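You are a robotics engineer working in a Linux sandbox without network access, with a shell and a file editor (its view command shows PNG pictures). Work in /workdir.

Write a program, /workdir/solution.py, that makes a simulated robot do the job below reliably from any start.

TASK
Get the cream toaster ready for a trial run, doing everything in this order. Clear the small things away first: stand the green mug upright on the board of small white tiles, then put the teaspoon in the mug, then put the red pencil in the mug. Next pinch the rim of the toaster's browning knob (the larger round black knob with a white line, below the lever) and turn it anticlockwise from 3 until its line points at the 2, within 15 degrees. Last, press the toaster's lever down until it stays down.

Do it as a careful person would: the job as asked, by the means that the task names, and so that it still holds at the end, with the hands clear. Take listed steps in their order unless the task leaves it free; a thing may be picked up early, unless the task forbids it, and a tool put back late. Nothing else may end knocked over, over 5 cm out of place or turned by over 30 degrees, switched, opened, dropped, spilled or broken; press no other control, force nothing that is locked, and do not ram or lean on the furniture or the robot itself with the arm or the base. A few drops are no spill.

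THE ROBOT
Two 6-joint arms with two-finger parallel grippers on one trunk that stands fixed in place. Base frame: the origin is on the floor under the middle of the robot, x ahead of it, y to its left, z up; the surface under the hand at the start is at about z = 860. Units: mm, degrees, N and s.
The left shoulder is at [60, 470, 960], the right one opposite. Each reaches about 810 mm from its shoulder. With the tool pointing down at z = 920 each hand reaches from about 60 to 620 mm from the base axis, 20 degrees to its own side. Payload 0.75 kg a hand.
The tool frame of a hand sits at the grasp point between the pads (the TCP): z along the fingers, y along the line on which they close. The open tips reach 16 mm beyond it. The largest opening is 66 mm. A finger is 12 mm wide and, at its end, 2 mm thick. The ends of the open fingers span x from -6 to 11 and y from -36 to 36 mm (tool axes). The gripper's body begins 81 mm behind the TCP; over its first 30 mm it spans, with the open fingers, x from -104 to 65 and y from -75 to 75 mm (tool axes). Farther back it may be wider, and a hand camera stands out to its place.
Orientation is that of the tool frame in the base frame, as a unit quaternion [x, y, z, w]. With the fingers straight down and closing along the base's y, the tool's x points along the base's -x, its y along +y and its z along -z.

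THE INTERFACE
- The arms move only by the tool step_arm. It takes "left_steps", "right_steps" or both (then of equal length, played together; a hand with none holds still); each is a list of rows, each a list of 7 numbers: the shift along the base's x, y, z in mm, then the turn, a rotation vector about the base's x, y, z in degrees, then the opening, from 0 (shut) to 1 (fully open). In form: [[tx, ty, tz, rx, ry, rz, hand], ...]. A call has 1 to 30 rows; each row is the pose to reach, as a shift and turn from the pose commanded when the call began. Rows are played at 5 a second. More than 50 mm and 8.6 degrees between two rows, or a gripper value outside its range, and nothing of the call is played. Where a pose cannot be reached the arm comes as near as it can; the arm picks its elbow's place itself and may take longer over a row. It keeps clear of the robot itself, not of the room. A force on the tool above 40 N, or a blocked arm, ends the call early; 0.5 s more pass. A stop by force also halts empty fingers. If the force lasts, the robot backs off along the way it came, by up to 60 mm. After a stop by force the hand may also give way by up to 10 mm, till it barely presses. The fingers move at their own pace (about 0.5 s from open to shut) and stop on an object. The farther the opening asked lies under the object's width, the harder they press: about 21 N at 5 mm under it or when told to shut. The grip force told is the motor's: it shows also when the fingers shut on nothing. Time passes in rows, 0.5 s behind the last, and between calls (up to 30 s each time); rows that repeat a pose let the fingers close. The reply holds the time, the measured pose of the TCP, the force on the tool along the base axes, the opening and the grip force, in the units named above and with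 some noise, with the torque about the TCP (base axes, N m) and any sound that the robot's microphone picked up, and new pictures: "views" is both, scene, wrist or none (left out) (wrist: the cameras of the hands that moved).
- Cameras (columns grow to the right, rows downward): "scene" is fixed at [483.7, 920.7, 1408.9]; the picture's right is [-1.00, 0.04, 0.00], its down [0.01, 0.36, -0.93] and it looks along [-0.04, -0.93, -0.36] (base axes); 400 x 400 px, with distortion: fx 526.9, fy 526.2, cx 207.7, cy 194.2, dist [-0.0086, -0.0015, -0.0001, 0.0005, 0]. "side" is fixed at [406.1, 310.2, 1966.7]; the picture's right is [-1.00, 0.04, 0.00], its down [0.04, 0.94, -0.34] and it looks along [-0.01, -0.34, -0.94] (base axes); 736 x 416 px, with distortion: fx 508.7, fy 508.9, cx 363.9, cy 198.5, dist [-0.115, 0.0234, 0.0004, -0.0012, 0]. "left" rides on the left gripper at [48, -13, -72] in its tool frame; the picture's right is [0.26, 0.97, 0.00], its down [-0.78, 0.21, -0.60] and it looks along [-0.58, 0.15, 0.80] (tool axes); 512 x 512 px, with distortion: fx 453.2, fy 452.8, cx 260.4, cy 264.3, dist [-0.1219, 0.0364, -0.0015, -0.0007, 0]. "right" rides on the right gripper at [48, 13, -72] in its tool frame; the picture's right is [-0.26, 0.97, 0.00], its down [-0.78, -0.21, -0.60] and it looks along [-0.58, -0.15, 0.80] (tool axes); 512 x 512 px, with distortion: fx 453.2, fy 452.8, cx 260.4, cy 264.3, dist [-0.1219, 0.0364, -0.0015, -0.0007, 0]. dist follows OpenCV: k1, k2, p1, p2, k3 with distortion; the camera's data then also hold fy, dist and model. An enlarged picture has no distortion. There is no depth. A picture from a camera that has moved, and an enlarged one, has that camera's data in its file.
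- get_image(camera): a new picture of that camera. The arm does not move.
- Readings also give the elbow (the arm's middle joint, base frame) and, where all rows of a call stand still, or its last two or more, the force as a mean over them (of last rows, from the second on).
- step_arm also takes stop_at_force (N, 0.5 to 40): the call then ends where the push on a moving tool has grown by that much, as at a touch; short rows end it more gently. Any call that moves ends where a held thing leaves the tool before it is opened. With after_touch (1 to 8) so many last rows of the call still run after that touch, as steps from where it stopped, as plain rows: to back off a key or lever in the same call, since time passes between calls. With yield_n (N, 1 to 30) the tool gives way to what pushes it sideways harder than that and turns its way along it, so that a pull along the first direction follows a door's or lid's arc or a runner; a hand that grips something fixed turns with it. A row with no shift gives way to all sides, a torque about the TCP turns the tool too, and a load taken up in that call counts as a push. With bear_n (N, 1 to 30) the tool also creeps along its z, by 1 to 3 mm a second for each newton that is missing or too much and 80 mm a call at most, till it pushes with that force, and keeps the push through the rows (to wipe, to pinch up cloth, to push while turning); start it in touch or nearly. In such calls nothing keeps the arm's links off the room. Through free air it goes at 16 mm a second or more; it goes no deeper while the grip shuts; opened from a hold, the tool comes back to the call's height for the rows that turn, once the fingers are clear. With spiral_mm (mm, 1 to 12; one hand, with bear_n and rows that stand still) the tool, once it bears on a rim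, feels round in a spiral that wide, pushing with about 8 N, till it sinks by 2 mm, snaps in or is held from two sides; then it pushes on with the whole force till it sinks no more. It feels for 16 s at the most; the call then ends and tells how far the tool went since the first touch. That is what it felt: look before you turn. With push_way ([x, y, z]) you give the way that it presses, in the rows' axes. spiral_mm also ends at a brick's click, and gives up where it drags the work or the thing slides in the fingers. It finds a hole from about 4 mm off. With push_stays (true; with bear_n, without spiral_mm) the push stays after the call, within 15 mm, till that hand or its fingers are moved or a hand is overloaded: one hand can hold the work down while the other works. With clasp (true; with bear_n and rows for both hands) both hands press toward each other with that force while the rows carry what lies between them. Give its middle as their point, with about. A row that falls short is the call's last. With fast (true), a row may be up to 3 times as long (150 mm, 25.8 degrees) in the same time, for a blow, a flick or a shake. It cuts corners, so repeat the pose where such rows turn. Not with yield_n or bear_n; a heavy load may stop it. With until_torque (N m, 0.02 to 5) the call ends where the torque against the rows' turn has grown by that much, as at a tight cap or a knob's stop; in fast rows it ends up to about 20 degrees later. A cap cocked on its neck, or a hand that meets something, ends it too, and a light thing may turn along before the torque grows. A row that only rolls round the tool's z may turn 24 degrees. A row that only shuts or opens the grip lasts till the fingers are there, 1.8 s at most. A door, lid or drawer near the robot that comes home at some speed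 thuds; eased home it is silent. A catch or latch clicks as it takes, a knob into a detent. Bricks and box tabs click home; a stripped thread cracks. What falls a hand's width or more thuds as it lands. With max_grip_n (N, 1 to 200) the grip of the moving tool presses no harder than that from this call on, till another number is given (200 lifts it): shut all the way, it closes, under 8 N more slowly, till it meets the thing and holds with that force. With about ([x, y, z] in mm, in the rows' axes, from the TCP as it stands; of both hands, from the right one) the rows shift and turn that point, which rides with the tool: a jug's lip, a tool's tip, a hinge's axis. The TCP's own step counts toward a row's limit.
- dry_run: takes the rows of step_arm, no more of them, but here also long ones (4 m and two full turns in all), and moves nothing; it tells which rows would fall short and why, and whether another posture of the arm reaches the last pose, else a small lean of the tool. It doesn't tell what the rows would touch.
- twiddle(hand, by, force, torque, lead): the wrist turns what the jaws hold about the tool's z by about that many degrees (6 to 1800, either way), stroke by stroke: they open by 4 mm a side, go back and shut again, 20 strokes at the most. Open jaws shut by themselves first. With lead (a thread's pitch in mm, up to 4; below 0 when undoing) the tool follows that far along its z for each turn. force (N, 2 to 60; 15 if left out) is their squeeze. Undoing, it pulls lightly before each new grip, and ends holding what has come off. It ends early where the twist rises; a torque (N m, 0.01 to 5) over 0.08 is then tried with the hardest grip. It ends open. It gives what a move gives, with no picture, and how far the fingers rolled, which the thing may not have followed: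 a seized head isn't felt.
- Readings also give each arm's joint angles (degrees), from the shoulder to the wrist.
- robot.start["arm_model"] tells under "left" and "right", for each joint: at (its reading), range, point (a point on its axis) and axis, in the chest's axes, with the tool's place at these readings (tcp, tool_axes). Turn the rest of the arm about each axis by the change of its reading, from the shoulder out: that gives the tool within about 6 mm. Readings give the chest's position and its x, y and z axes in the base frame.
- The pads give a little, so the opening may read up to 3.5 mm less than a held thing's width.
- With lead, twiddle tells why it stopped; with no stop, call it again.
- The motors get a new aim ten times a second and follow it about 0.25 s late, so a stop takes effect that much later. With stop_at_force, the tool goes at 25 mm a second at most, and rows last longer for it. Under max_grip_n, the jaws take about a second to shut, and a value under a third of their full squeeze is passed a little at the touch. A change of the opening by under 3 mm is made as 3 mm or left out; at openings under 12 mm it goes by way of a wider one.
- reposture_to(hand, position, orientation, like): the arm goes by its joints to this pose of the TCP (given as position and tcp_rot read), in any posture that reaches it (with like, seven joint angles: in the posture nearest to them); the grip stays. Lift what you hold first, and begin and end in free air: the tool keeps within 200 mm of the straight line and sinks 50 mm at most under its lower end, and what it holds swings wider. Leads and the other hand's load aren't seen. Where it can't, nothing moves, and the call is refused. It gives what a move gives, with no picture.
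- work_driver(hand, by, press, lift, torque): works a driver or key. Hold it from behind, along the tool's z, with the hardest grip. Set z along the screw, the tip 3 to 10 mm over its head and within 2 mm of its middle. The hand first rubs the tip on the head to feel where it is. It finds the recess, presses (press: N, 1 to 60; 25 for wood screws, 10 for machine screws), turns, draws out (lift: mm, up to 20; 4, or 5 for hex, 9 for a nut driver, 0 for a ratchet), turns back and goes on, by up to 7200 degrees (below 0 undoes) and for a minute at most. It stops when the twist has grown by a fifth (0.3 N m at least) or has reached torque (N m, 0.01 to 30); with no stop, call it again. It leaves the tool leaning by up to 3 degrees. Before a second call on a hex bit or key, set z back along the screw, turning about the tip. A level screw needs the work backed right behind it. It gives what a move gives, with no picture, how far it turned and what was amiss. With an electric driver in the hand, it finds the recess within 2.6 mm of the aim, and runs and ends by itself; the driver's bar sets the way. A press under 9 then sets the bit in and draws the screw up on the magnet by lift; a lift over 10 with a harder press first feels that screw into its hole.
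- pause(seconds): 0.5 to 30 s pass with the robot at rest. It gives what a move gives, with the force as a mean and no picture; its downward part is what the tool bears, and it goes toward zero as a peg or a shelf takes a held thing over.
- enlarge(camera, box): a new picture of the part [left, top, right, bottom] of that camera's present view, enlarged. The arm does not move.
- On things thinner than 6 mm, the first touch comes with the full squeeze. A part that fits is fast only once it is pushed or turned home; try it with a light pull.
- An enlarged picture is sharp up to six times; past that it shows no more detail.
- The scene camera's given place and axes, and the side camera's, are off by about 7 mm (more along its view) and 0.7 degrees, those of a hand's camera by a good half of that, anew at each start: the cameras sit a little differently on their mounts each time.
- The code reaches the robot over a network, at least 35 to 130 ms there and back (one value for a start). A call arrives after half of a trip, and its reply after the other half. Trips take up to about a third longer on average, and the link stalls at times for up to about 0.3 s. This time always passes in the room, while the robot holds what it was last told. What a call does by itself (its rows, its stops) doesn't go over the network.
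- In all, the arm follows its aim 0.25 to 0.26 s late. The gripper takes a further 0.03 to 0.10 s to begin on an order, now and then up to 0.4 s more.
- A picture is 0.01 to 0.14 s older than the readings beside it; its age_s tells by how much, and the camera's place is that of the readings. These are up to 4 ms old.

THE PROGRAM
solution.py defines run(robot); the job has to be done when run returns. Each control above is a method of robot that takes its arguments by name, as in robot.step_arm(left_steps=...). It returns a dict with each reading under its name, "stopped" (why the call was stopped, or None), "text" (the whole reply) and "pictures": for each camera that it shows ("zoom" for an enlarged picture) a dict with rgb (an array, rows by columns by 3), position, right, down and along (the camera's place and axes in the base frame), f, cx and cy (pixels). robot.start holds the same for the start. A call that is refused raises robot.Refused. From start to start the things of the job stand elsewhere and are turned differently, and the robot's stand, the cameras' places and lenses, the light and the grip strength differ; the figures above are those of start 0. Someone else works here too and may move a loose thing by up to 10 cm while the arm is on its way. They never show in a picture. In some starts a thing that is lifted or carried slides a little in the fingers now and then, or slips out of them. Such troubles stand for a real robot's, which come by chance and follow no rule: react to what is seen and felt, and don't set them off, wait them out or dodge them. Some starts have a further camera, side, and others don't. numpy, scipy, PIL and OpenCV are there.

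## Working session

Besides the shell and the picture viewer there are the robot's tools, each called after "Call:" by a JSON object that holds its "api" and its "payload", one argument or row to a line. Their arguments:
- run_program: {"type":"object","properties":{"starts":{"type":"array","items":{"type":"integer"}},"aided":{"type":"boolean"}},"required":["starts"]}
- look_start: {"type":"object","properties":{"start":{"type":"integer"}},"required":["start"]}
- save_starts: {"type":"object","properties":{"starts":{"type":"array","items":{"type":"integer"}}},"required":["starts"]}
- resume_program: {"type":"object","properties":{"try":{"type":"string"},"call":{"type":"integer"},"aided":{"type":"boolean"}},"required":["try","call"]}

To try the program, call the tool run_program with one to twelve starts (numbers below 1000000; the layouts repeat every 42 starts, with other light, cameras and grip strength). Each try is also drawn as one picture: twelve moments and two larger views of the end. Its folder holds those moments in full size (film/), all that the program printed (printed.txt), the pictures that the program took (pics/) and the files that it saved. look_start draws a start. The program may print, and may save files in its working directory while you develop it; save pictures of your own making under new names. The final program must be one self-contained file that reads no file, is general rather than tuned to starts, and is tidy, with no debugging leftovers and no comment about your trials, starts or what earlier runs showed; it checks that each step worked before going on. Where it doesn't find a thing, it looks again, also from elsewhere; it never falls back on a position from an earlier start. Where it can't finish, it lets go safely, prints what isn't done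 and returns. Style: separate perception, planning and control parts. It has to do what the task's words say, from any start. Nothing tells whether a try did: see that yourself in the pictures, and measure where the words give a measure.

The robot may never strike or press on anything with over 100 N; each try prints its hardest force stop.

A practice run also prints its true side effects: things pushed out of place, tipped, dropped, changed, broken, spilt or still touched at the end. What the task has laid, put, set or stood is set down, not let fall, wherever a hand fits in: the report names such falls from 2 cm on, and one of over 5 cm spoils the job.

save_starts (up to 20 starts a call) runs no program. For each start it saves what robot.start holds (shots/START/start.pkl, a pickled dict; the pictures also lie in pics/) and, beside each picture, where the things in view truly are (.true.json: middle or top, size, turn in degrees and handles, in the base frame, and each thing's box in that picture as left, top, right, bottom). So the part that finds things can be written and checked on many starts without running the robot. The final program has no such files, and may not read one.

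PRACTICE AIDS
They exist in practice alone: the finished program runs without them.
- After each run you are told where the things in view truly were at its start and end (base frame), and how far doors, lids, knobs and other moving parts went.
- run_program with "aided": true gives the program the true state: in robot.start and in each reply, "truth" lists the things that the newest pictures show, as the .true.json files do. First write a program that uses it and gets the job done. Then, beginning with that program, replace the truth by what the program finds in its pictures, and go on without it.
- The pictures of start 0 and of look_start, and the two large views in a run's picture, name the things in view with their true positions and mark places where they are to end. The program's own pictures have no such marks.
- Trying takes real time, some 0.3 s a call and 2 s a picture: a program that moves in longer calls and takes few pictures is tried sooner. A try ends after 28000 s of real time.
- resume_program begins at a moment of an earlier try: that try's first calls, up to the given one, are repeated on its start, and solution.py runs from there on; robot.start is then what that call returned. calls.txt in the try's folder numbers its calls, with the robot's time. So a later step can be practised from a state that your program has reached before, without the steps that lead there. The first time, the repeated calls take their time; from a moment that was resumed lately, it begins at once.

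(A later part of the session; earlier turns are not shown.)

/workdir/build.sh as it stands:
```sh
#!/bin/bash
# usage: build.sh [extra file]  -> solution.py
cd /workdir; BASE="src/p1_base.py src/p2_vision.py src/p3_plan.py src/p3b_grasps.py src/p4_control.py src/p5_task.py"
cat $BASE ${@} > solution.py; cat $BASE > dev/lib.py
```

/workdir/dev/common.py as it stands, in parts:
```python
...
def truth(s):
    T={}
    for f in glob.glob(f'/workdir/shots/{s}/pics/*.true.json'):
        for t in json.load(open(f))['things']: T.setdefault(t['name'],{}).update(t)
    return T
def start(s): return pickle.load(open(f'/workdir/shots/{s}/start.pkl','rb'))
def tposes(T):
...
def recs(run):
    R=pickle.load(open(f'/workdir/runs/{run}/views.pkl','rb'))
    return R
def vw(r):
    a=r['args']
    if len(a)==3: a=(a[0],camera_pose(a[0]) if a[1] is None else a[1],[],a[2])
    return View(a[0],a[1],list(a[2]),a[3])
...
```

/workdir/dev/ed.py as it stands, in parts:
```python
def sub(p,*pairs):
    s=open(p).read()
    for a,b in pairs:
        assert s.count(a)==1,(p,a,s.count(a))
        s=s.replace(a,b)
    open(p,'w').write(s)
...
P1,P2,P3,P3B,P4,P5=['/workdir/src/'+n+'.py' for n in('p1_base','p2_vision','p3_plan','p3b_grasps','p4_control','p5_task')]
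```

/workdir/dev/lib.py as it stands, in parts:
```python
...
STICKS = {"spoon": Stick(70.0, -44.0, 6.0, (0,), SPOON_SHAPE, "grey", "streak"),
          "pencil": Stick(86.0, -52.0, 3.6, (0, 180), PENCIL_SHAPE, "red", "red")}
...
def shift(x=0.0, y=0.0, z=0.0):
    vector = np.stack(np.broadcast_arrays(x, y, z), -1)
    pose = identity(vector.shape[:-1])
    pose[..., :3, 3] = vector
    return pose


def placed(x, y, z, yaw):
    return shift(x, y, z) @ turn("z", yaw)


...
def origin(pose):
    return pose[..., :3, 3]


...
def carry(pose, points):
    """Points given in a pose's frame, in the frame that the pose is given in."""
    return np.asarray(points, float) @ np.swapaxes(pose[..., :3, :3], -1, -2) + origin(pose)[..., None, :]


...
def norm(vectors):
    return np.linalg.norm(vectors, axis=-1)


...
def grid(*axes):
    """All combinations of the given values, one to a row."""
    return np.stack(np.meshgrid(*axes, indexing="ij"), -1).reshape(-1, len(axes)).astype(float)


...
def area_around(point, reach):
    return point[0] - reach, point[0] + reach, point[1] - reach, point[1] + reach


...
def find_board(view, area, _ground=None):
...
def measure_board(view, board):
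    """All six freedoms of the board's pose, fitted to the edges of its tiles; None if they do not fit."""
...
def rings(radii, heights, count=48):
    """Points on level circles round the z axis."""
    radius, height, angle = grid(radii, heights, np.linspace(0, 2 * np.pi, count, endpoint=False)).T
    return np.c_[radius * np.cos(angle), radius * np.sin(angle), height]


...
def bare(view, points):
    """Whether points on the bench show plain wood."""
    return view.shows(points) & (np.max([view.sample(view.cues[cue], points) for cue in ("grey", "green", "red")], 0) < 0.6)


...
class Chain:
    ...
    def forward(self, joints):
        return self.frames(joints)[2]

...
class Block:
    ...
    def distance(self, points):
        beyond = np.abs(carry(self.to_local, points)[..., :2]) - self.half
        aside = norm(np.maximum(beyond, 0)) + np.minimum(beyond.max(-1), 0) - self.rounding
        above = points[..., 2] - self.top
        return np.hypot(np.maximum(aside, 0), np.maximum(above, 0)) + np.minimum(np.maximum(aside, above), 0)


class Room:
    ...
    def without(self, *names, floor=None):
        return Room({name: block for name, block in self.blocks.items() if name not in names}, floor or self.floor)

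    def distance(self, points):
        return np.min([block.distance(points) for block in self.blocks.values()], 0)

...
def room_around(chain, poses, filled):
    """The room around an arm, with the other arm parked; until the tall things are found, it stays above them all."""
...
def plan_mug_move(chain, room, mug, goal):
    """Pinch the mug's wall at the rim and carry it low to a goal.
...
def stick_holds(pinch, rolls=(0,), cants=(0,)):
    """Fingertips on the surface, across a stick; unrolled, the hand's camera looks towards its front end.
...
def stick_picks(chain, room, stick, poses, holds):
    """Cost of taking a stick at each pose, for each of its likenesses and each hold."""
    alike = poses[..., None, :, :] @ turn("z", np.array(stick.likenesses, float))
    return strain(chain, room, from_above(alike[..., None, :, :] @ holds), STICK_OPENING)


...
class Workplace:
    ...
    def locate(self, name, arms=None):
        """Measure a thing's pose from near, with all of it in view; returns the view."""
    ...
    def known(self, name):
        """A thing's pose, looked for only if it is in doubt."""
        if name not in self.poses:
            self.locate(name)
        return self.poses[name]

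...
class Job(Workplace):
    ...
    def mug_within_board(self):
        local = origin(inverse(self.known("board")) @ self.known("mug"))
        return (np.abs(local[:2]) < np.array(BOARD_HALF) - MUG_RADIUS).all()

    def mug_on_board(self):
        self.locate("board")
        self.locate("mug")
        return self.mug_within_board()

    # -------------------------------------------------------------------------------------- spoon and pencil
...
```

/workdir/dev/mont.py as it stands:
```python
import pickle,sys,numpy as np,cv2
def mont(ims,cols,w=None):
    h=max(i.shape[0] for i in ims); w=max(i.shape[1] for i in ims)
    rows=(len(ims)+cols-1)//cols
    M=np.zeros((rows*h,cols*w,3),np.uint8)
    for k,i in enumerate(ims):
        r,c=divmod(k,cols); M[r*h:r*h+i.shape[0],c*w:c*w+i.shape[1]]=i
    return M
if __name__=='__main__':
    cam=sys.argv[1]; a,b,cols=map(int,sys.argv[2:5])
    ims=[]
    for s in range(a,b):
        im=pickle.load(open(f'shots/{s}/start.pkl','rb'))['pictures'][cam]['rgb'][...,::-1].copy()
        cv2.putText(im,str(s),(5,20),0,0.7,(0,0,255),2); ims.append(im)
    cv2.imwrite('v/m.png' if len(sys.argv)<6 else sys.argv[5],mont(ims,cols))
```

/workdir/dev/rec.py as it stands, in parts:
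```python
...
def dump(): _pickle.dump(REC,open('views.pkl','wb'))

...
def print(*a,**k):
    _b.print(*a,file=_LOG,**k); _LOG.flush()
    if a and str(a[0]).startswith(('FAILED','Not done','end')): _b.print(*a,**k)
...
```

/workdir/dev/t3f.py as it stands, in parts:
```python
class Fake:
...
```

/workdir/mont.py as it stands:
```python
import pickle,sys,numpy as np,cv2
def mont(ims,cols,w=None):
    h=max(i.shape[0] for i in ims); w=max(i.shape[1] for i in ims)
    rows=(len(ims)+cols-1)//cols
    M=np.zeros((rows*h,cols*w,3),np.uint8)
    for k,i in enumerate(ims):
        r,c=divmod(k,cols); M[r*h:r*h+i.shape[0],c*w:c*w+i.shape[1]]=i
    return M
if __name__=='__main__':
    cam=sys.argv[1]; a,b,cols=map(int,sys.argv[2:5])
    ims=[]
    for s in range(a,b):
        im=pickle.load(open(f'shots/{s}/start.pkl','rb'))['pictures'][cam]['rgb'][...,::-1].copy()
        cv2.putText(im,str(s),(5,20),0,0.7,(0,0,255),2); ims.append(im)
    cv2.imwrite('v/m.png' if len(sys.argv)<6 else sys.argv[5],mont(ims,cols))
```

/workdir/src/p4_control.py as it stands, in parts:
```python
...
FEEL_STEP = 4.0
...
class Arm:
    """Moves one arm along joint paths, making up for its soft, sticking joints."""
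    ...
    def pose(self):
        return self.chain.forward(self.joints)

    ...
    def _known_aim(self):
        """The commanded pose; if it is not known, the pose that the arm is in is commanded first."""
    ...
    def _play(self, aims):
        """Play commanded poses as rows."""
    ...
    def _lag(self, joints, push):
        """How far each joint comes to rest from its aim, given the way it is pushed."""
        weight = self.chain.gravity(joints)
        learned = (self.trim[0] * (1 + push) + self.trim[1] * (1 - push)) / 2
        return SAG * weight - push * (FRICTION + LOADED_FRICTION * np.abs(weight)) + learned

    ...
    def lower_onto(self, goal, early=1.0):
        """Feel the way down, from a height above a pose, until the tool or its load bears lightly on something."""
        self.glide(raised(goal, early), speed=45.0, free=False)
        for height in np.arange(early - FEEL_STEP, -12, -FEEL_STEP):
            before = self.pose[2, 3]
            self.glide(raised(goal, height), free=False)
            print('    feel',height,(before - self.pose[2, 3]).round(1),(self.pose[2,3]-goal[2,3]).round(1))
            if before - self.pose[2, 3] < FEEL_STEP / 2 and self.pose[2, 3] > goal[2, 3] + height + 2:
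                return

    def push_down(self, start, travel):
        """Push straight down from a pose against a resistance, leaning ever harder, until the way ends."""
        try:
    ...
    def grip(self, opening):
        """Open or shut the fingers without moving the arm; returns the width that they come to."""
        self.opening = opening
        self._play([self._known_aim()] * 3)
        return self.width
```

```bash
cd /workdir; ls dev runs; cat dev/rec.py dev/x6.py dev/common.py dev/t18.py dev/sum.sh dev/lg.sh
```

```text
dev:
a1.py
a10.py
a2.py
a3.py
a4.py
a5.py
a6.py
a7.py
a8.py
a9.py
cal.pkl
cal2.pkl
common.py
ed.py
lg.sh
lib.py
m1.py
m2.py
m3.py
m4.py
m5.py
m6.py
m7.py
mont.py
rec.py
sum.sh
t1.py
t10.py
t11.py
t12.py
t13.py
t14.py
t15.py
t16.py
t17.py
t18.py
t19.py
t2.py
t20.py
t21.py
t22.py
t3.py
t3f.py
t4.py
t5.py
t6.py
t7.py
t8.py
t9.py
vlib.py
x1.py
x2.py
x3.py
x4.py
x5.py
x6.py
x7.py
x8.py
xlib.py

runs:
003_start0
004_start0
004_start25
004_start32
004_start39
005_start1
005_start2
005_start3
006_start0
007_start0
007_start12
008_start0
008_start12
009_start6
010_start18
010_start6
011_start6
011_start9
012_start6
013_start18
014_start0
014_start18
014_start5
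014_start6
015_start5
016_start0
016_start18
016_start5
016_start6
017_start2
017_start23
017_start35
017_start38
017_start5
017_start7
018_start18
019_start12
019_start15
019_start21
019_start22
019_start27
019_start32
019_start39
019_start8

# ---- development recorder
import pickle as _pickle, time as _time
np.set_printoptions(precision=1,suppress=True,linewidth=200)
REC=[]; TRUTH={}
JOB=[]; FREE={}
def _truth(r,n=0):
    held=JOB[0].held.name if JOB and JOB[0].held else None
    if held: FREE[held]=n
    for t in r.get('truth') or []:
        o=TRUTH.get(t['name']); k={'teaspoon':'spoon'}.get(t['name'],t['name'])
        if o and 'centre' in o and 'centre' in t and o['n']>FREE.get(k,-9)+1 and k!='toaster lever' and norm(np.array(t['centre'])-o['centre'])>6:
            print('   MOVED',k,o['centre'],t['centre'],'calls',o['n'],n,'tilt',t.get('tilt'),'hands',r.get('left_position'),r.get('right_position'))
        TRUTH[t['name']]=dict(t,n=n)
def tposes(T=TRUTH):
    P={}
    if 'mug' in T: t=T['mug']; P['mug']=placed(*t['centre'][:2],t['foot_top_z'][0],t['yaw'])@shift(-19)
    if 'tile sample board' in T: t=T['tile sample board']; P['board']=placed(*t['centre'][:2],882,t['yaw'])
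    for a,b in(('spoon','teaspoon'),('pencil','pencil')):
        if b in T: t=T[b]; P[a]=placed(*t['centre'][:2],860,t['yaw'])
    if 'toaster browning dial' in T: P['toaster']=placed(*T['toaster browning dial']['centre'][:2],860,0)
    elif 'toaster lever' in T: h=T['toaster lever']['handles'][0]; P['toaster']=placed(h[0]+9.5,h[1]-30,860,0)
    return P
class Rec:
    def __init__(s,robot): s.r=robot; s.start=robot.start; s.Refused=robot.Refused; s.n=0; s.t=0; _truth(robot.start)
    def __getattr__(s,k):
        def f(**kw):
            r=getattr(s.r,k)(**kw); s.n+=1; s.t=r.get('time',s.t); _truth(r,s.n); s.last=r
            if r.get('stopped') or 'out of reach' in r['text']: print('   !! call',s.n,k,str(r.get('stopped'))[:75],[l for l in r['text'].split('\n') if 'reach' in l])
            if 'left the tool' in str(r.get('stopped')): print('   SLIP',JOB[0].held and JOB[0].held.name,r.get(JOB[0].active.side+'_position'),[(k,t['centre'],t.get('tilt')) for k,t in TRUTH.items() if k in('mug','teaspoon','pencil') and t['n']==s.n])
            snd=[l for l in r['text'].split('\n') if 'sound' in l.lower() or 'heard' in l.lower()]
            if snd: print('   ~~ call',s.n,snd)
            return r
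        return f
_vi=View.__init__
def _init(s,picture,pose,tints,hidden=()):
    t0=list(tints); _vi(s,picture,pose,tints,hidden); s.idx=len(REC)
    import sys; names=[]; f=sys._getframe(1)
    while f is not None and len(names)<6: names.append(f.f_code.co_name); f=f.f_back
    REC.append(dict(args=(picture,pose,t0,hidden),truth=dict(TRUTH),by=names))
View.__init__=_init
def dump(): _pickle.dump(REC,open('views.pkl','wb'))

def _err(name,pose):
    P=tposes()
    if pose is None or name not in P: return None
    d=step_between(P[name],pose); y=wrapped(yaw_of(pose)-yaw_of(P[name]))
    return np.r_[d[:3],wrapped(2*y)/2 if name in('pencil','board') else y]
def report(name,view,pose,score):
    d=view.eye-origin(pose) if pose is not None else np.ones(3)
    print('   see',name,'v%d%s'%(view.idx,getattr(view,'side','s')[0]),'%.2f'%score,'d%.0f el%.0f'%(norm(d),np.degrees(np.arcsin(d[2]/norm(d)))),_err(name.split()[-1],pose))
PEEK=False
def peek(job,arm,tag,goal=None):
    if not PEEK: return
    v=arm.view(); name,hold,_=job.held; t=TRUTH[{'spoon':'teaspoon'}.get(name,name)]
    c={'mug':(19,0,47.5),'spoon':(0,0,7),'pencil':(0,0,3.6)}[name]
    d=carry(inverse(arm.pose),[t['centre']])[0]-carry(inverse(hold),[c])[0]
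    print('   peek',tag,'v%d'%v.idx,'w',arm.width,'F',np.round(arm.reply[arm.side+'_wrist_force']),'inhand',d,'z',t['foot_top_z'],'tilt',t.get('tilt'))
_av=Arm.view
def _view(s,*a,**k):
    v=_av(s,*a,**k); v.side=s.side; REC[v.idx].update(side=s.side,readings=s.readings,offsets=s.chain.offsets.copy(),mount=s.chain.mount,nominal=s.chain.nominal_mount,width=s.width); return v
Arm.view=_view

import builtins as _b
_LOG=open('log.txt','w')
def print(*a,**k):
    _b.print(*a,file=_LOG,**k); _LOG.flush()
    if a and str(a[0]).startswith(('FAILED','Not done','end')): _b.print(*a,**k)
def in_mug(name):
    t=TRUTH['teaspoon' if name=='spoon' else name]; m=origin(tposes()['mug']); d=np.array(t['centre'])-m
    return norm(d[:2])<35 and d[2]>45
def run(robot):
    global PEEK; PEEK=True
    robot=Rec(robot); job=Job(robot); JOB.append(job)
    try:
        for what,attempt,check in job.steps():
            print('==',what,robot.n,robot.t)
            if not job.achieve(attempt,check): print('FAILED'); break
            if 'bear' in what: print('   board',_err('board',job.poses['board']),[a.chain.offsets for a in job.arms])
        job.clear_hands(); print('end',robot.n,robot.t)
    except Setback as x: print('SETBACK',x)
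    finally: dump()
import sys,json,glob,pickle,time
sys.path.insert(0,'/workdir/dev')
from lib import *
from mont import mont
np.set_printoptions(precision=1,suppress=True,linewidth=200)
def truth(s):
    T={}
    for f in glob.glob(f'/workdir/shots/{s}/pics/*.true.json'):
        for t in json.load(open(f))['things']: T.setdefault(t['name'],{}).update(t)
    return T
def start(s): return pickle.load(open(f'/workdir/shots/{s}/start.pkl','rb'))
def tposes(T):
    P={}
    if 'mug' in T: t=T['mug']; P['mug']=placed(*t['centre'][:2],t['foot_top_z'][0],t['yaw'])@shift(-19)
    if 'tile sample board' in T: t=T['tile sample board']; P['board']=placed(*t['centre'][:2],882,t['yaw'])
    for a,b in(('spoon','teaspoon'),('pencil','pencil')):
        if b in T: t=T[b]; P[a]=placed(*t['centre'][:2],860,t['yaw'])
    if 'toaster browning dial' in T: P['toaster']=placed(*T['toaster browning dial']['centre'][:2],860,0)
    elif 'toaster lever' in T: h=T['toaster lever']['handles'][0]; P['toaster']=placed(h[0]+9.5,h[1]-30,860,0)
    return P
def recs(run):
    R=pickle.load(open(f'/workdir/runs/{run}/views.pkl','rb'))
    return R
def vw(r):
    a=r['args']
    if len(a)==3: a=(a[0],camera_pose(a[0]) if a[1] is None else a[1],[],a[2])
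    return View(a[0],a[1],list(a[2]),a[3])
def sv(p): return View(p,camera_pose(p),[])
def bgr(v): return np.ascontiguousarray(v.rgb[...,::-1]).astype('u1')
def rect(v,pose,xr,yr,S=4,plane='xy'):
    a,b=np.meshgrid(np.arange(*xr,1/S),np.arange(*yr,1/S)[::-1]); z=0*a
    P={'xy':(a,b,z),'xz':(a,z,b),'yz':(z,-a,b)}[plane]
    uv=v.project(carry(pose,np.stack(P,-1).reshape(-1,3))).reshape(a.shape+(2,)).astype('f4')
    return cv2.remap(bgr(v),uv,None,cv2.INTER_CUBIC)
def ticks(im,xr,yr,S=4,d=10):
    for t in range(int(np.ceil(xr[0]/d))*d,int(xr[1]),d):
        x=int((t-xr[0])*S); im[::4,x]=(0,0,255) if t==0 else (255,120,0); cv2.putText(im,str(t),(x+1,9),0,.33,(0,0,255))
    for t in range(int(np.ceil(yr[0]/d))*d,int(yr[1]),d):
        y=min(int((yr[1]-t)*S),im.shape[0]-1); im[y,::4]=(0,0,255) if t==0 else (255,120,0); cv2.putText(im,str(t),(0,y-1),0,.33,(0,0,255))
    return im
from common import *
from t3f import Fake
def lean(p): return np.degrees(np.arccos(min(1,p.stations[0][2,2])))
for s in range(int(sys.argv[1]),40,2):
    st=start(s); P=tposes(truth(s)); C=[Arm(Fake(st),k).chain for k in('left','right')]; out=f'{s}:'
    pl=[plan_mug_move(c,room_around(c,P,0).without('mug'),P['mug'],origin(P['board'])) for c in C]; i=np.argmin([p.cost for p in pl]); p=pl[i]
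    out+='m%s%.0f/l%.0f/q%.0f'%('LR'[i],p.cost,lean(p),C[i].solve(p.stations[0]@p.hold)[2]); P['mug']=p.stations[-1]
    for k,f in(('spoon',0),('pencil',31)):
        pl=[plan_stick_move(c,room_around(c,P,f),STICKS[k],P[k],P['mug']) for c in C]; i=np.argmin([p.cost for p in pl]); p=pl[i]
        if p.cost<70: out+=' %s%s%.0f'%(k[0],'LR'[i],p.cost); continue
        places=free_places(room_around(C[0],P,f),STICKS[k],P)
        on=np.array([direct_costs(c,room_around(c,P,f),STICKS[k],places,P['mug'])[0].min((1,2)) for c in C])
        pl=[plan_stick_relay(c,room_around(c,P,f),STICKS[k],P[k],places,on.min(0)) for c in C]; i=np.argmin([p.cost for p in pl]); q=pl[i]
        out+=' %s>%s%.0f'%(k[0],'LR'[i],q.cost)
    print(out,end=' | ',flush=True)
#!/bin/bash
# events of runs: sum.sh 017
for d in /workdir/runs/$1_start*; do echo "## $(basename $d)"; grep -e "!!" -e MOVED -e SLIP -e Setback -e FAILED -e "^end" -e SETBACK -e "^  inside" -e "peek down" -e "knob [0-9N]" -e "see board" $d/log.txt | sed -e 's/step_arm stopped in //; s/the force on the tool passed its limit.*/FORCE/; s/the held thing left the tool.*/SLIP/; s/  */ /g; s/ F \[[^]]*\]//; s/peek //; s/\.0\b//g' | grep -v -e "MOVED spoon.*tilt [0-9][0-9]" | sed -e "s, hands.*,,; s,v[0-9]*[lr]* ,,; s, d[0-9]* el.*,," | cut -c1-170 | tr '\n' ';'; echo; done
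#!/bin/bash
# compact log: lg.sh run [from-pattern] [n]
grep -v -e "see hint" -e "^   board" -e "push " /workdir/runs/$1/log.txt | sed -e 's/step_arm stopped in //; s/the force on the tool passed its limit.*/FORCE/; s/the held thing left the tool.*/SLIP/; s/  */ /g; s/{.name.*angle.: \([0-9.]*\).*/\1/' | awk '/^ feel/{printf " f(%s,%s,%s)",$2,$3,$4; f=1; next} {if(f) print ""; f=0; print}' | awk -v p="${2:-==}" '$0~p{on=1} on' | head -${3:-200} | cut -c1-170
```

```bash
cd /workdir; for s in 27 32 39; do echo "## $s"; grep -n -B9 -A3 '!!' runs/019_start$s/log.txt | cut -c1-200 | head -60; done; cat dev/t3f.py dev/ed.py
```

```text
## 27
39-   see board v26l 0.53 d372 el53 [4.9 5.5 0.  0.4]
40-   see board v27l 0.60 d344 el65 [6.  3.4 0.  0.4]
41-   see mug v28l 0.78 d308 el67 [2.5 2.7 0.  2.8]
42-== putting the teaspoon in the mug 97 214.9
43-   see hint spoon v0s 0.70 d1165 el26 [ 5.8 -0.1  0.  -0.9]
44-   see spoon v29l 0.91 d257 el73 [ 7.8  2.8  0.  -0.4]
45-  plan put the spoon in the mug right 29 tilt 20 lean 0 [ 49.  12. 114.  15.  37. -38.]
46-    feel -3.0 -0.2 -0.6
47-  width 8.2
48:   !! call 111 step_arm stopped in row 8 (right hand): the held thing left the tool; the commanded  []
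49-   SLIP spoon [316.2, -134.4, 938.7] [('mug', [352.0, 179.0, 930.0], 0), ('teaspoon', [321.0, -100.0, 867.0], 13), ('pencil', [367.0, -233.0, 864.0], 0)]
50-Setback: the right arm reports: stopped in row 8 (right hand): the held thing left the tool; the commanded pose is now the measured one.
51-   see mug v31l 0.84 d301 el65 [ 1.4  3.9  0.  -0.2]
--
62-   peek inside v39 w 7.5 F [2. 4. 5.] inhand [-1.7 -5.8 -6.4] z [891.0, 1031.0] tilt 101
63-   see mug v40r 0.77 d296 el56 [ 5.1  2.8  0.  -2.1]
64-  inside spoon 0.56 True
65-== putting the pencil in the mug 150 320.6
66-   see hint pencil v0s 0.28 d1297 el23 [ 0.4 -6.   0.   2.1]
67-   see pencil v41r 0.98 d265 el84 [1.1 4.5 0.  0.7]
68-  plan put the pencil in the mug right 49 tilt 20 lean 0 [ 40.  -3. 134.  -4.  29.   8.]
69-    feel -3.0 2.7 -0.7
70-    feel -7.0 0.0 -0.7
71:   !! call 160 step_arm stopped in row 1 (right hand): the force on the tool passed its limit at 40 []
72-Setback: the right arm reports: stopped in row 1 (right hand): the force on the tool passed its limit at 40 N (the readings are from after the stop); the commanded pose is now the measured one.
73-   see mug v43l 0.76 d305 el70 [2.  4.2 0.  1.8]
74-  inside pencil 0.0 False
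--
109-   push 16.7 4.0 20.7 [  1.   -0.6 -20.8   0.1  -0.6   0.1] [10.5, 7.9, 16.3]
110-   push 20.8 4.5 21.6 [  0.7  -0.5 -25.3   0.2  -0.3   0. ] [10.5, 7.2, 16.7]
111-   push 25.3 4.8 22.7 [  1.3  -0.9 -30.    0.   -0.1  -0.1] [8.3, 5.5, 18.5]
112-   push 30.0 3.2 26.5 [  1.   -0.8 -33.2   0.2  -0.5  -0.2] [9.9, 6.3, 18.6]
113-   push 33.2 4.5 26.6 [  1.1  -0.9 -37.7   0.3  -0.5   0. ] [11.2, 7.2, 19.9]
114-   push 37.7 3.4 29.8 [  1.   -1.  -41.1   0.1  -0.3   0. ] [11.6, 6.2, 19.8]
115-   push 41.1 3.9 31.1 [  1.2  -0.9 -45.   -0.   -0.2  -0.2] [10.2, 4.6, 21.2]
116-   push 45.0 3.5 33.6 [  1.3  -0.9 -48.5  -0.1  -0.2  -0.1] [9.1, 4.3, 21.4]
117-   push 48.5 3.6 35.5 [  1.2  -1.1 -52.1   0.1  -0.6  -0.2] [12.6, 4.6, 22.9]
118:   !! call 246 step_arm stopped in row 2 (right hand): the force on the tool passed its limit at 40 []
119-   push 52.1 20.4 10.7 [ -3.5  -0.5 -72.5  -0.9   1.4  -0. ] [5.3, 1.9, 1.1]
120-   push 72.5 1.2 33.3 [ -1.8   0.3 -73.7   0.3  -0.1  -0.1] [0.0, 2.3, 25.5]
121-   push 73.7 -0.2 39.0 [ -1.4   0.6 -73.5   0.5  -0.3  -0.2] [-2.8, 0.3, 26.8]
## 32
23-   see mug v18r 0.76 d304 el66 [-6.7 -1.5  0.  -2.7]
24-== putting the teaspoon in the mug 58 135.2
25-   see hint spoon v0s 0.28 d1009 el29 [177.2 174.5   0.  -16.4]
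26-   see hint spoon v19s 0.27 d1019 el28 [177.1 162.9   0.  -15.6]
27-   see hint spoon v20r 0.90 d389 el71 [-4.9 -0.8  0.   0.1]
28-   see spoon v21r 0.92 d255 el76 [-4.4 -1.3  0.   0.1]
29-  plan put the spoon in the mug right 22 tilt 20 lean 0 [ 29.  20. 101.  24.  56. -88.]
30-    feel -3.0 2.2 -0.1
31-    feel -7.0 0.2 -0.3
32:   !! call 76 step_arm stopped in row 1 (right hand): the force on the tool passed its limit at 47 []
33-Setback: the right arm reports: stopped in row 1 (right hand): the force on the tool passed its limit at 47 N (the readings are from after the stop); the commanded pose is now the measured one.
34-   see mug v23r 0.66 d306 el70 [-6.2 -2.   0.  -3. ]
35-  inside spoon 0.22 False
## 39
34-   peek above v25 w 8.1 F [-11. -11.  -2.] inhand [-0.5  0.1  3.9] z [1006.0, 1146.0] tilt 86
35-   peek inside v26 w 8.1 F [-1. -1.  5.] inhand [-0.2  0.4  4.6] z [891.0, 1032.0] tilt 86
36-   see mug v27r 0.69 d308 el66 [ 0.4 -5.5  0.  -0.3]
37-  inside spoon 1.0 True
38-== putting the pencil in the mug 84 191.8
39-   see hint pencil v0s 0.22 d1427 el20 [ -1.6 -13.3   0.    0.9]
40-   see pencil v28r 0.96 d272 el79 [-4.1 -0.8  0.  -1.4]
41-  plan put the pencil in the mug right 30 tilt 20 lean 0 [ -1.  -8. 139.  22.  35. -56.]
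42-    feel -3.0 0.4 0.4
43:   !! call 94 step_arm stopped in row 1 (right hand): the force on the tool passed its limit at 43 []
44-Setback: the right arm reports: stopped in row 1 (right hand): the force on the tool passed its limit at 43 N (the readings are from after the stop); the commanded pose is now the measured one.
45-   see mug v30r 0.70 d300 el64 [ 1.  -5.4  0.  -1.1]
46-  inside pencil 0.0 False
class Fake:
    def __init__(s,st): s.start=st
def sub(p,*pairs):
    s=open(p).read()
    for a,b in pairs:
        assert s.count(a)==1,(p,a,s.count(a))
        s=s.replace(a,b)
    open(p,'w').write(s)
def between(p,a,b,new):
    s=open(p).read(); i=s.index(a); j=s.index(b,i) if b else len(s)
    open(p,'w').write(s[:i]+new+s[j:])
P1,P2,P3,P3B,P4,P5=['/workdir/src/'+n+'.py' for n in('p1_base','p2_vision','p3_plan','p3b_grasps','p4_control','p5_task')]
```

```bash
cd /workdir; ls runs/019_start32; head -c 1500 runs/019_start32/calls.txt; cat shots/0/pics/*scene*.true.json | python -c "
import json,sys
for t in json.load(sys.stdin)['things']: print({k:v for k,v in t.items() if k!='box'})"
```

```text
calls.txt
film
film.png
log.txt
pics
printed.txt
solution.py
views.pkl
1 0.8 s reposture_to
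2 3.2 s step_arm
3 3.9 s reposture_to
4 7.1 s step_arm
5 13.5 s step_arm
6 13.5 s get_image
7 20.9 s step_arm
8 25.7 s step_arm
9 25.7 s get_image
10 31.0 s step_arm
11 31.0 s get_image
12 38.6 s step_arm
13 40.9 s step_arm
14 41.0 s get_image
15 43.7 s step_arm
16 43.8 s get_image
17 49.6 s step_arm
18 55.4 s step_arm
19 55.4 s get_image
20 62.5 s step_arm
21 62.5 s get_image
22 70.0 s step_arm
23 71.2 s step_arm
24 71.2 s get_image
25 78.7 s step_arm
26 84.5 s step_arm
27 84.5 s get_image
28 86.8 s step_arm
29 86.9 s get_image
30 93.7 s step_arm
31 93.7 s get_image
32 99.7 s step_arm
33 99.8 s get_image
34 104.4 s step_arm
35 105.8 s step_arm
36 105.8 s get_image
37 108.3 s step_arm
38 109.2 s step_arm
39 110.2 s step_arm
40 111.1 s step_arm
41 112.4 s step_arm
42 112.5 s get_image
43 116.7 s step_arm
44 116.7 s get_image
45 117.9 s step_arm
46 118.9 s step_arm
47 119.8 s step_arm
48 120.8 s step_arm
49 121.7 s step_arm
50 122.7 s step_arm
51 122.7 s get_image
52 124.1 s step_arm
53 126.0 s step_arm
54 131.2 s step_arm
55 132.6 s step_arm
56 132.6 s get_image
57 135.2 s step_arm
58 135.2 s get_image
59 138.2 s get_image
60 142.9 s step_arm
61 142.9 s get_image
62 146.1 s step_arm
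63 146.1 s get_image
64 153.7 s step_arm
65 155.2 s step_arm
66 156.6 s step_arm
67 157.5 s step_arm
68 158.5 s step_arm
69 159.4 s step_arm
70 160.4 s step_arm
71 160.4 s get_image
72 162.0 s step_arm
73 163.6 s step_arm
74 164.5 s step_arm
75 165.6 s step_arm
76 166.4 s step_{'name': 'mug', 'centre': [608.0, -30.0, 907.0], 'size': [116.0, 78.0, 95.0], 'yaw': -161.0, 'tilt': 0, 'foot_top_z': [860.0, 955.0], 'handles': [[557.0, -48.0, 915.0]]}
{'name': 'tile sample board', 'centre': [397.0, 157.0, 871.0], 'size': [240.0, 180.0, 22.0], 'yaw': -178.0, 'tilt': 0, 'foot_top_z': [860.0, 882.0]}
{'name': 'teaspoon', 'centre': [337.0, -170.0, 867.0], 'size': [140.0, 29.0, 14.0], 'yaw': 61.0, 'tilt': 0, 'foot_top_z': [860.0, 874.0], 'handles': [[328.0, -187.0, 867.0]]}
{'name': 'pencil', 'centre': [482.0, -306.0, 864.0], 'size': [172.0, 8.0, 8.0], 'yaw': -5.0, 'tilt': 0, 'foot_top_z': [860.0, 868.0]}
{'name': 'toaster browning dial', 'centre': [551.0, -219.0, 898.0], 'handles': [[551.0, -219.0, 898.0]], 'moves': 'turns', 'axis': [1.0, 0.0, 0.0], 'pivot': [557.0, -219.0, 898.0], 'now': 100.0, 'shut_open': [0.0, 250.0]}
{'name': 'toaster lever', 'centre': [661.0, -189.0, 986.0], 'handles': [[542.0, -189.0, 1023.0]], 'moves': 'slides', 'axis': [0.0, 0.0, -1.0], 'now': -0.0, 'shut_open': [0.0, 76.0]}
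{'name': 'marked panel', 'centre': [420.0, 401.0, 875.0], 'size': [240.0, 180.0, 30.0], 'yaw': -90.0, 'tilt': 0, 'foot_top_z': [860.0, 890.0]}
{'name': 'MDF panel', 'centre': [420.0, 691.0, 875.0], 'size': [240.0, 180.0, 30.0], 'yaw': -90.0, 'tilt': 0, 'foot_top_z': [860.0, 890.0]}
{'name': 'toaster cancel button', 'centre': [555.0, -159.0, 898.0], 'handles': [[553.0, -159.0, 898.0]], 'moves': 'slides', 'axis': [1.0, 0.0, 0.0], 'now': -0.0, 'shut_open': [0.0, 2.0]}
{'name': 'sanding block', 'centre': [620.0, 540.0, 875.0], 'size': [110.0, 62.0, 30.0], 'yaw': -90.0, 'tilt': 0, 'foot_top_z': [860.0, 890.0]}
```

```bash
cd /workdir; cat > solution.py <<'E'
def run(robot):
    def show(r): print({k:r.get(k) for k in ('time','stopped','right_position','right_wrist_force','right_moment','right_grip_width','right_gripper_force')})
    show(robot.start)
    r=robot.pause(seconds=0.5); show(r)
    r=robot.step_arm(right_steps=[[0,0,0,0,0,0,36/66]]*3,views='none'); show(r)
    r=robot.step_arm(right_steps=[[0,0,0,0,0,0,0]]*3,views='wrist'); show(r); print(r['text'][:600])
E
sed -n 72,80p runs/019_start32/calls.txt
```

```text
72 162.0 s step_arm
73 163.6 s step_arm
74 164.5 s step_arm
75 165.6 s step_arm
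76 166.4 s step_arm
77 167.2 s reposture_to
78 168.3 s step_arm
79 170.2 s step_arm
80 175.4 s step_arm
```

Call:
{"api": "resume_program", "payload": {
  "try": "019_start32",
  "call": 75,
  "aided": true
}}

```text
start 32: the program ran to its end; ended at 169 s after 3 calls; force stops 0; side effects: teaspoon is still touched; picture: runs/020_start32/film.png
truly, at the start (base frame, mm): mug middle [593.0, -63.0, 907.0], turned 169.0 degrees; tile sample board middle [411.0, 61.0, 871.0], turned -88.0 degrees; teaspoon middle [400.0, -157.0, 867.0], turned 104.0 degrees; pencil middle [486.0, -310.0, 864.0], turned 89.0 degrees; toaster browning dial middle [551.0, -280.0, 898.0], turned to 100.0 degrees (shut 0.0, open 250.0); toaster lever middle [661.0, -250.0, 986.0], slid to -0.0 (shut 0.0, open 76.0); marked panel middle [420.0, 340.0, 875.0], turned -90.0 degrees; MDF panel middle [420.0, 630.0, 875.0], turned -90.0 degrees; toaster cancel button middle [555.0, -220.0, 898.0], slid to -0.0 (shut 0.0, open 2.0); sanding block middle [620.0, 490.0, 875.0], turned -90.0 degrees
truly, at the end (base frame, mm): mug middle [401.0, 58.0, 930.0], turned -163.0 degrees; tile sample board middle [411.0, 61.0, 871.0], turned -88.0 degrees; teaspoon middle [401.0, -155.0, 868.0], turned 102.0 degrees; pencil middle [486.0, -310.0, 864.0], turned 89.0 degrees; toaster browning dial middle [551.0, -280.0, 898.0], turned to 100.0 degrees (shut 0.0, open 250.0); toaster lever middle [661.0, -250.0, 986.0], slid to -0.0 (shut 0.0, open 76.0); toaster middle [692.0, -250.0, 955.0], turned -90.0 degrees; grout sponge middle [620.0, 50.0, 876.0]; MDF panel middle [420.0, 630.0, 875.0], turned -90.0 degrees; vacuum lifter plunger middle [802.0, -400.0, 914.0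], slid to -0.0 (shut 0.0, open 20.0); marked panel middle [420.0, 340.0, 875.0], turned -90.0 degrees
truly, parts that move: toaster browning dial turns from 0 (shut) to 250 (open) degrees: 100 at the start, 100 to 100 on the way, 100 at the end; toaster lever slides from 0 (shut) to 76 (open) mm: -0 at the start, -0 to -0 on the way, -0 at the end; toaster cancel button slides from 0 (shut) to 2 (open) mm: -0 at the start, -0 to -0 on the way, -0 at the end; vacuum lifter plunger slides from 0 (shut) to 20 (open) mm: -0 at the start, -0 to -0 on the way, -0 at the end; vacuum release button slides from 0 (shut) to 4 (open) mm: -0 at the start, -0 to -0 on the way, -0 at the end
{'time': 165.6, 'stopped': None, 'right_position': [413.4, -203.1, 880.7], 'right_wrist_force': [6.9, -1.0, 20.4], 'right_moment': [-0.51, 0.94, 0.38], 'right_grip_width': 36.7, 'right_gripper_force': 4.0}
{'time': 166.7, 'stopped': None, 'right_position': [413.4, -203.1, 880.7], 'right_wrist_force': [3.8, -3.6, 20.2], 'right_moment': [-0.46, 0.97, 0.42], 'right_grip_width': 36.7, 'right_gripper_force': 4.0}
{'time': 167.8, 'stopped': None, 'right_position': [413.3, -203.2, 880.7], 'right_wrist_force': [3.9, -2.7, 19.7], 'right_moment': [-0.49, 0.94, 0.36], 'right_grip_width': 36.7, 'right_gripper_force': 3.6}
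{'time': 169.2, 'stopped': None, 'right_position': [411.9, -201.4, 880.8], 'right_wrist_force': [-2.4, -2.8, 15.5], 'right_moment': [-0.3, 0.48, 0.2], 'right_grip_width': 7.9, 'right_gripper_force': 32.2}
time: 169.2
left_position: [244.5, 615.3, 1196.0]
left_tcp_rot: [-0.319, 0.916, 0.095, 0.224]
left_wrist_force: [0.5, 0.3, -0.4]
left_mean force: [0.33, 0.17, 0.13]
left_moment: [-0.01, -0.01, -0.03]
left_grip_width: 65.9
left_gripper_force: 0.0
left_joint angles: [-35.7, -35.9, 0.0, 99.3, -3.0, 88.6, 2.0]
left_elbow: [-43.9, 395.9, 1237.9]
right_position: [411.9, -201.4, 880.8]
right_tcp_rot: [0.759, -0.622, -0.144, -0.129]
right_wrist_force: [-2.4, -2.8, 15.5]
right_mean force: [-0.7, -2.67, 16.5]
right_moment: [-0.3, 0.48, 0.2]
right_grip_width: 7.9
right_gripper_force: 32.2
right_joint ang
```

```bash
cd /workdir; grep -H MOVED runs/*/log.txt | grep "tilt 0 " | sed -e 's/runs.//; s/.log.txt: *MOVED//; s/ hands.*//; s/\.0//g' | cut -c1-120; cat dev/t16.py | head -30
```

```text
017_start35 mug [612, 143, 907] [542, 88, 907] calls 40 41 tilt 0
017_start5 mug [752, 201, 907] [708, 207, 907] calls 39 40 tilt 0
018_start18 mug [600, 135, 907] [608, 136, 908] calls 270 271 tilt 0
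from common import *
import os
for run in sys.argv[1:]:
    R=recs(run); out=[]
    for i,r in enumerate(R):
        if 'side' not in r or 'mug' not in r['truth']: continue
        T=r['truth']; mug=tposes(T)['mug']
        if T['mug'].get('tilt',0)>1 or not('look' in r.get('by',[]) or 'move_mug' in r.get('by',[])[:3]): continue
        v=vw(r); d=v.eye-origin(mug); vis=v.shows(carry(mug,rings([38],[95]))).mean()
        if vis<0.3 or norm(d)>400: continue
        p,s=find_rim(v,mug,14)
        neg=max(find_rim(v,shift(45*np.cos(a),45*np.sin(a))@mug,14)[1] for a in np.arange(6)*1.047)
        ins=[int(norm((np.array(T[k]['centre'])-origin(mug))[:2])<40 and T[k]['centre'][2]<990) if k in T else 0 for k in('teaspoon','pencil')]
        el=np.degrees(np.arcsin(d[2]/norm(d)))
        out.append('%d e%.0f v%.1f r%.2f/%.2f'%(i,el,vis,s,neg)+(' S%d:%.2f'%(ins[0],stick_inside(v,p,'streak')) if vis>.9 and r['width']>20 else ''))
    print(run,' | '.join(out))
```

```bash
cd /workdir/dev; cat > t23.py <<'E'
from common import *
import os
for d in sorted(glob.glob('/workdir/runs/01[679]_*')):
    n=os.path.basename(d)
    if not os.path.exists(d+'/views.pkl'): continue
    R=recs(n); out=[]
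    for i,r in enumerate(R):
        P=tposes(r['truth'])
        if 'side' in r and 'mug_on_board' in r['by']:
            v=vw(r); b=P['board']
            e,best=find_board(v,area_around(origin(b),130)); k=find_board(v,area_around(origin(b),10))
            wrong=[find_board(v,area_around(origin(b)+np.array(o),4))[1] for o in((45,0,0),(0,60,0),(-77,0,0),(0,-77,0))]
            out.append('%d: %.2f/%.2f d%.0f m%d w%.2f'%(i,k[1],best,norm(origin(e)-origin(b)),measure_board(v,k[0]) is not None,max(wrong)))
    print(n,' | '.join(out),flush=True)
E
timeout 550 python t23.py
```

```text
016_start0 18: 0.52/0.52 d4 m1 w0.41
016_start18 18: 0.48/0.48 d5 m1 w0.32
016_start5 18: 0.36/0.30 d84 m0 w0.30
016_start6 18: 0.48/0.48 d4 m0 w0.25
017_start2 18: 0.55/0.55 d4 m1 w0.44
017_start23 19: 0.61/0.66 d72 m1 w0.66
017_start35 16: 0.10/0.11 d109 m0 w0.11 | 17: 0.10/0.10 d143 m0 w0.08 | 24: 0.57/0.57 d7 m1 w0.40
017_start38 18: 0.51/0.51 d3 m1 w0.30
017_start5 15: 0.00/0.00 d157 m0 w0.00 | 22: 0.49/0.49 d6 m1 w0.33
017_start7 18: 0.67/0.67 d2 m1 w0.63
019_start12 17: 0.57/0.58 d77 m1 w0.41 | 18: 0.58/0.58 d1 m1 w0.36
019_start15 17: 0.57/0.57 d9 m1 w0.39 | 18: 0.63/0.63 d5 m1 w0.36 | 19: 0.41/0.41 d9 m1 w0.31
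019_start21 16: 1.07/1.07 d3 m1 w0.60 | 17: 0.00/0.00 d165 m0 w0.00 | 23: 0.56/0.57 d2 m1 w0.34 | 24: 0.40/0.30 d75 m0 w0.29
019_start22 17: 0.57/0.63 d80 m1 w0.64 | 18: 0.50/0.70 d80 m1 w0.70 | 19: 0.56/0.56 d2 m1 w0.55 | 25: 0.64/0.63 d2 m1 w0.43 | 26: 0.60/0.61 d5 m1 w0.42 | 27: 0.67/0.66 d2 m1 w0.49
019_start27 17: 0.57/0.57 d5 m1 w0.69 | 18: 0.47/0.47 d6 m0 w0.56 | 19: 0.58/0.58 d7 m1 w0.63 | 20: 0.54/0.54 d6 m1 w0.47 | 26: 0.53/0.53 d7 m1 w0.38 | 27: 0.60/0.60 d8 m1 w0.45 | 28: 0.63/0.63 d8 m1 w0.43
019_start32 17: 0.53/0.53 d7 m1 w0.37 | 18: 0.51/0.51 d4 m1 w0.37
019_start39 17: 0.65/0.65 d5 m1 w0.37 | 18: 0.60/0.60 d5 m1 w0.33
019_start8 17: 0.63/0.63 d4 m1 w0.35 | 18: 0.58/0.58 d5 m1 w0.38 | 19: 0.44/0.44 d4 m0 w0.33
```

```bash
cd /workdir; grep -H MOVED runs/*/log.txt | sed -e 's/runs.//; s/.log.txt: *MOVED//; s/\.0//g' | cut -c1-150 | head -30; cd dev; cat > t24.py <<'E'
from common import *
import os
pts=grid(np.linspace(-105,105,15),np.linspace(-75,75,11),[0])
for d in sorted(glob.glob('/workdir/runs/01[679]_*')):
    n=os.path.basename(d)
    if not os.path.exists(d+'/views.pkl'): continue
    R=recs(n); out=[]
    for i,r in enumerate(R):
        P=tposes(r['truth'])
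        if 'side' in r and 'mug_on_board' in r['by']:
            v=vw(r); b=P['board']
            wrong=[bare(v,carry(shift(*o)@b,pts)).mean() for o in((45,0,0),(0,60,0),(-77,0,0),(0,-77,0))]
            out.append('%d: %.2f w%.2f'%(i,bare(v,carry(b,pts)).mean(),np.median(wrong)))
    print(' | '.join(out),end=' || ',flush=True)
E
timeout 550 python t24.py
```

```text
017_start2 spoon [433, 310, 949] [418, 320, 949] calls 151 152 tilt 107 hands [422.4, 307, 1037.4] [247.9, -604.3, 1182.5]
017_start23 mug [737, 170, 907] [753, 168, 936] calls 47 48 tilt 35 hands [677.8, 157, 940.4] [253.6, -605.7, 1188.9]
017_start23 spoon [490, 309, 953] [486, 319, 956] calls 144 145 tilt 75 hands [463.9, 295, 1030.2] [253.3, -605, 1187.4]
017_start35 mug [612, 143, 907] [542, 88, 907] calls 40 41 tilt 0 hands [552.7, 143, 999.2] [251.3, -606.5, 1184.5]
017_start35 spoon [393, 244, 953] [383, 242, 955] calls 155 156 tilt 76 hands [393.1, 257.4, 1051.4] [252.9, -606.7, 1185.5]
017_start38 mug [666, -76, 907] [685, -76, 915] calls 36 37 tilt 31 hands [251.2, 602, 1187.4] [630.6, -73.5, 942.2]
017_start38 spoon [410, 113, 955] [420, 113, 955] calls 116 117 tilt 73 hands [250.8, 601.5, 1188.3] [408.2, 79.9, 1035.8]
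017_start5 mug [752, 201, 907] [708, 207, 907] calls 39 40 tilt 0 hands [699.2, 259.4, 999.8] [245.9, -610.9, 1185.6]
017_start5 mug [708, 207, 907] [738, 208, 910] calls 62 63 tilt 4 hands [719.3, 262.8, 971.1] [245.1, -610.5, 1186.2]
017_start5 grout sponge [670, 334, 876] [661, 347, 876] calls 64 65 tilt None hands [404.7, 369.2, 1000.3] [244.7, -610.1, 1186]
017_start7 mug [672, 126, 907] [687, 123, 909] calls 41 42 tilt 2 hands [678.6, 170, 957.9] [247.7, -593.4, 1180.6]
017_start7 spoon [463, 280, 955] [451, 293, 955] calls 150 151 tilt 82 hands [436, 264.4, 1043] [248.2, -594.8, 1178.7]
018_start18 mug [606, 117, 907] [608, 107, 908] calls 55 56 tilt 1 hands [557.1, 113.8, 955.1] [247.4, -602.5, 1183.5]
018_start18 mug [603, 140, 907] [603, 128, 908] calls 98 99 tilt 1 hands [552.6, 143.6, 962.2] [247.3, -602.5, 1183.6]
018_start18 mug [600, 130, 907] [598, 124, 911] calls 119 120 tilt 4 hands [575.7, 178, 955] [247.3, -602.5, 1183.6]
018_start18 mug [602, 138, 907] [620, 146, 910] calls 166 167 tilt 3 hands [585.2, 189.3, 957.5] [247.3, -602.5, 1183.6]
018_start18 mug [623, 152, 907] [636, 149, 909] calls 186 187 tilt 3 hands [615.1, 128.3, 954.7] [247.3, -602.5, 1183.6]
018_start18 mug [602, 140, 907] [609, 144, 908] calls 230 231 tilt 1 hands [581.3, 190.9, 956.2] [247.3, -602.5, 1183.6]
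018_start18 mug [600, 135, 907] [608, 136, 908] calls 270 271 tilt 0 hands [579.5, 182.1, 957.8] [247.2, -602.5, 1183.6]
019_start12 spoon [424, 283, 952] [436, 287, 955] calls 129 130 tilt 79 hands [413.5, 311.3, 1034.9] [253.8, -611.5, 1189.5]
019_start21 mug [657, 123, 907] [672, 109, 916] calls 60 61 tilt 35 hands [645.4, 149.7, 943.4] [248.1, -606.9, 1183.6]
019_start21 spoon [406, 36, 867] [447, -47, 867] calls 85 86 tilt 18 hands [408.4, 44.1, 932] [248.1, -606.9, 1183.4]
019_start21 spoon [418, 248, 955] [424, 250, 955] calls 214 215 tilt 74 hands [403.8, 255.4, 1046.8] [252.4, -609.6, 1183.2]
019_start27 mug [596, 19, 907] [618, 21, 918] calls 48 49 tilt 23 hands [581.1, -15.1, 955.1] [236, -621, 1187.8]
019_start27 mug [445, 194, 930] [452, 193, 931] calls 76 77 tilt 1 hands [467.6, 244.7, 975.6] [234.5, -620.3, 1188.2]
019_start32 mug [593, -63, 907] [601, -54, 914] calls 40 41 tilt 14 hands [244.8, 615.5, 1195.3] [599.9, -104.7, 955.4]
019_start39 mug [622, -64, 907] [638, -59, 929] calls 40 41 tilt 29 hands [247.1, 596.3, 1181.8] [560.6, -39.1, 952.6]
019_start8 spoon [406, -88, 867] [461, -51, 867] calls 72 73 tilt 13 hands [259.1, 602.9, 1189.7] [399.4, -97.2, 944.6]
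18: 0.01 w0.19 || 18: 0.01 w0.15 || 18: 0.01 w0.08 || 18: 0.01 w0.15 || 18: 0.01 w0.12 || 19: 0.01 w0.12 || 16: 0.00 w0.01 | 17: 0.00 w0.01 | 24: 0.00 w0.10 || 18: 0.00 w0.18 || 15: 0.00 w0.00 | 22: 0.01 w0.10 || 18: 0.01 w0.18 || 17: 0.00 w0.17 | 18: 0.00 w0.18 || 17: 0.01 w0.18 | 18: 0.01 w0.16 | 19: 0.00 w0.08 || 16: 0.00 w0.22 | 17: 0.00 w0.00 | 23: 0.01 w0.17 | 24: 0.01 w0.05 || 17: 0.01 w0.18 | 18: 0.00 w0.07 | 19: 0.01 w0.13 | 25: 0.01 w0.19 | 26: 0.01 w0.14 | 27: 0.00 w0.19 || 17: 0.00 w0.16 | 18: 0.00 w0.16 | 19: 0.00 w0.17 | 20: 0.01 w0.11 | 26: 0.01 w0.13 | 27: 0.00 w0.17 | 28: 0.00 w0.19 || 17: 0.00 w0.22 | 18: 0.01 w0.17 || 17: 0.01 w0.21 | 18: 0.00 w0.21 || 17: 0.00 w0.19 | 18: 0.00 w0.19 | 19: 0.01 w0.11 || 
```

```bash
cd /workdir/dev; cat > e1.py <<'E'
from ed import *
sub(P5,('''        self.locate("board")
        self.locate("mug")
        return self.mug_within_board()
''','''        tiles = grid(np.linspace(-105, 105, 15), np.linspace(-75, 75, 11), [0])
        if bare(self.locate("mug"), carry(self.known("board"), tiles)).mean() > 0.06:
            self.locate("board")
            self.locate("mug")
        return self.mug_within_board()
'''))
sub(P4,('''            if before - self.pose[2, 3] < FEEL_STEP / 2 and self.pose[2, 3] > goal[2, 3] + height + 2:
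                return
''','''            if before - self.pose[2, 3] < FEEL_STEP / 2 and self.pose[2, 3] > goal[2, 3] + height + 2:
                break
        self._play([self.chain.forward(self.readings - self._lag(self.joints, -0.4 * self.heading))] * 2)
        print('    eased',(self.pose[2,3]-goal[2,3]).round(1),self.reply[self.side+'_wrist_force'])
'''),('''        """Feel the way down, from a height above a pose, until the tool or its load bears lightly on something."""''',
'''        """Feel the way down, from a height above a pose, until the tool or its load meets something; then ease off."""'''),
('''        self.opening = opening
        self._play([self._known_aim()] * 3)
        return self.width
''','''        self.opening = opening
        try:
            self._play([self._known_aim()] * 3)
        except Blocked:
            self._play([self._known_aim()] * 3)
        return self.width
'''))
E
python e1.py; cd ..; ./build.sh dev/rec.py dev/x6.py; cd dev; cat > t25.py <<'E'
from common import *
from t3f import Fake
rng=np.random.default_rng(int(sys.argv[1])); bad=[]
for s in range(int(sys.argv[1]),40,2):
    st=start(s); P0=tposes(truth(s)); C=[Arm(Fake(st),k).chain for k in('left','right')]; out=f'{s}:'
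    def moved(P,k,pts,r):
        room=room_around(C[0],P,0).without('arm',*(('mug','handle') if k=='mug' else ()))
        while 1:
            a=rng.uniform(0,6.283); d=rng.uniform(45,100); q=shift(d*np.cos(a),d*np.sin(a))@P[k]
            if room.distance(carry(q,pts)).min()>r and q[0,3]>290: return q
    for n in range(3):
        P=dict(P0); P['mug']=moved(P,'mug',np.vstack([rings([39],[5],12),(77,0,50)]),8)
        c=min(plan_mug_move(c,room_around(c,P,0).without('mug'),P['mug'],origin(P['board'])).cost for c in C)
        out+=' m%.0f'%c
        if c>150: bad.append((s,'mug',P))
    P0['mug']=placed(*origin(P0['board']),0)
    for k,f in(('spoon',0),('pencil',31)):
        S=STICKS[k]; options=[stick_holds(pinch,(0,180),(-20,-10,0,10,20)) for pinch in(-25,8)]; holds,awk=map(np.concatenate,zip(*options))
        out+=' '+k[0]
        for n in range(12):
            P=dict(P0); P[k]=moved(P,k,grid(np.linspace(-S.half,S.half,9),[0],[0]),12)
            c=min((stick_picks(c,room_around(c,P,f),S,P[k],holds)+awk).min() for c in C)
            if c>60: out+=' %.0f'%c; bad.append((s,k,P))
    print(out,end=' | ',flush=True)
pickle.dump(bad,open(f'bad{sys.argv[1]}.pkl','wb'))
E
(timeout 560 python t25.py 0 > o0.txt & timeout 560 python t25.py 1 > o1.txt; wait); cat o0.txt; echo; cat o1.txt
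```

```text
0: minf m63 m56 s p | 2: m62 m174 m109 s p | 4: m53 m24 m59 s p | 6: m49 m74 m47 s p | 8: m64 m19 m30 s p | 10: m22 m23 m42 s p | 12: m31 m32 m31 s p | 14: m43 m21 m88 s p | 16: m78 m50 m61 s p | 18: m20 m21 m51 s p | 20: m48 m46 m26 s 62 p | 22: m81 m46 m24 s p | 24: m45 m22 m23 s p | 26: m36 m44 m157 s p | 28: m46 m33 m53 s p | 30: m22 m27 m28 s p | 32: m114 m387 m43 s p | 34: m26 m33 m72 s p | 36: m38 m47 m35 s p | 38: m48 minf minf s p | 
1: m23 m37 m22 s p | 3: m35 m49 m41 s p | 5: m77 m36 m50 s p | 7: m28 m63 m35 s 79 inf 79 p | 9: m106 m69 m29 s p | 11: m51 m28 m25 s p | 13: m22 m26 m226 s p | 15: m143 m39 m45 s p | 17: m20 m64 m30 s p | 19: m23 m35 m53 s p | 21: m47 m44 m42 s p | 23: m49 m49 m160 s p | 25: m28 m34 m27 s p | 27: m38 m41 m91 s p | 29: m40 m38 m39 s p | 31: m68 m36 m40 s p | 33: m31 m25 m29 s p | 35: m51 m21 m26 s p | 37: m23 m25 m49 s p | 39: m51 m72 m153 s p | 
```

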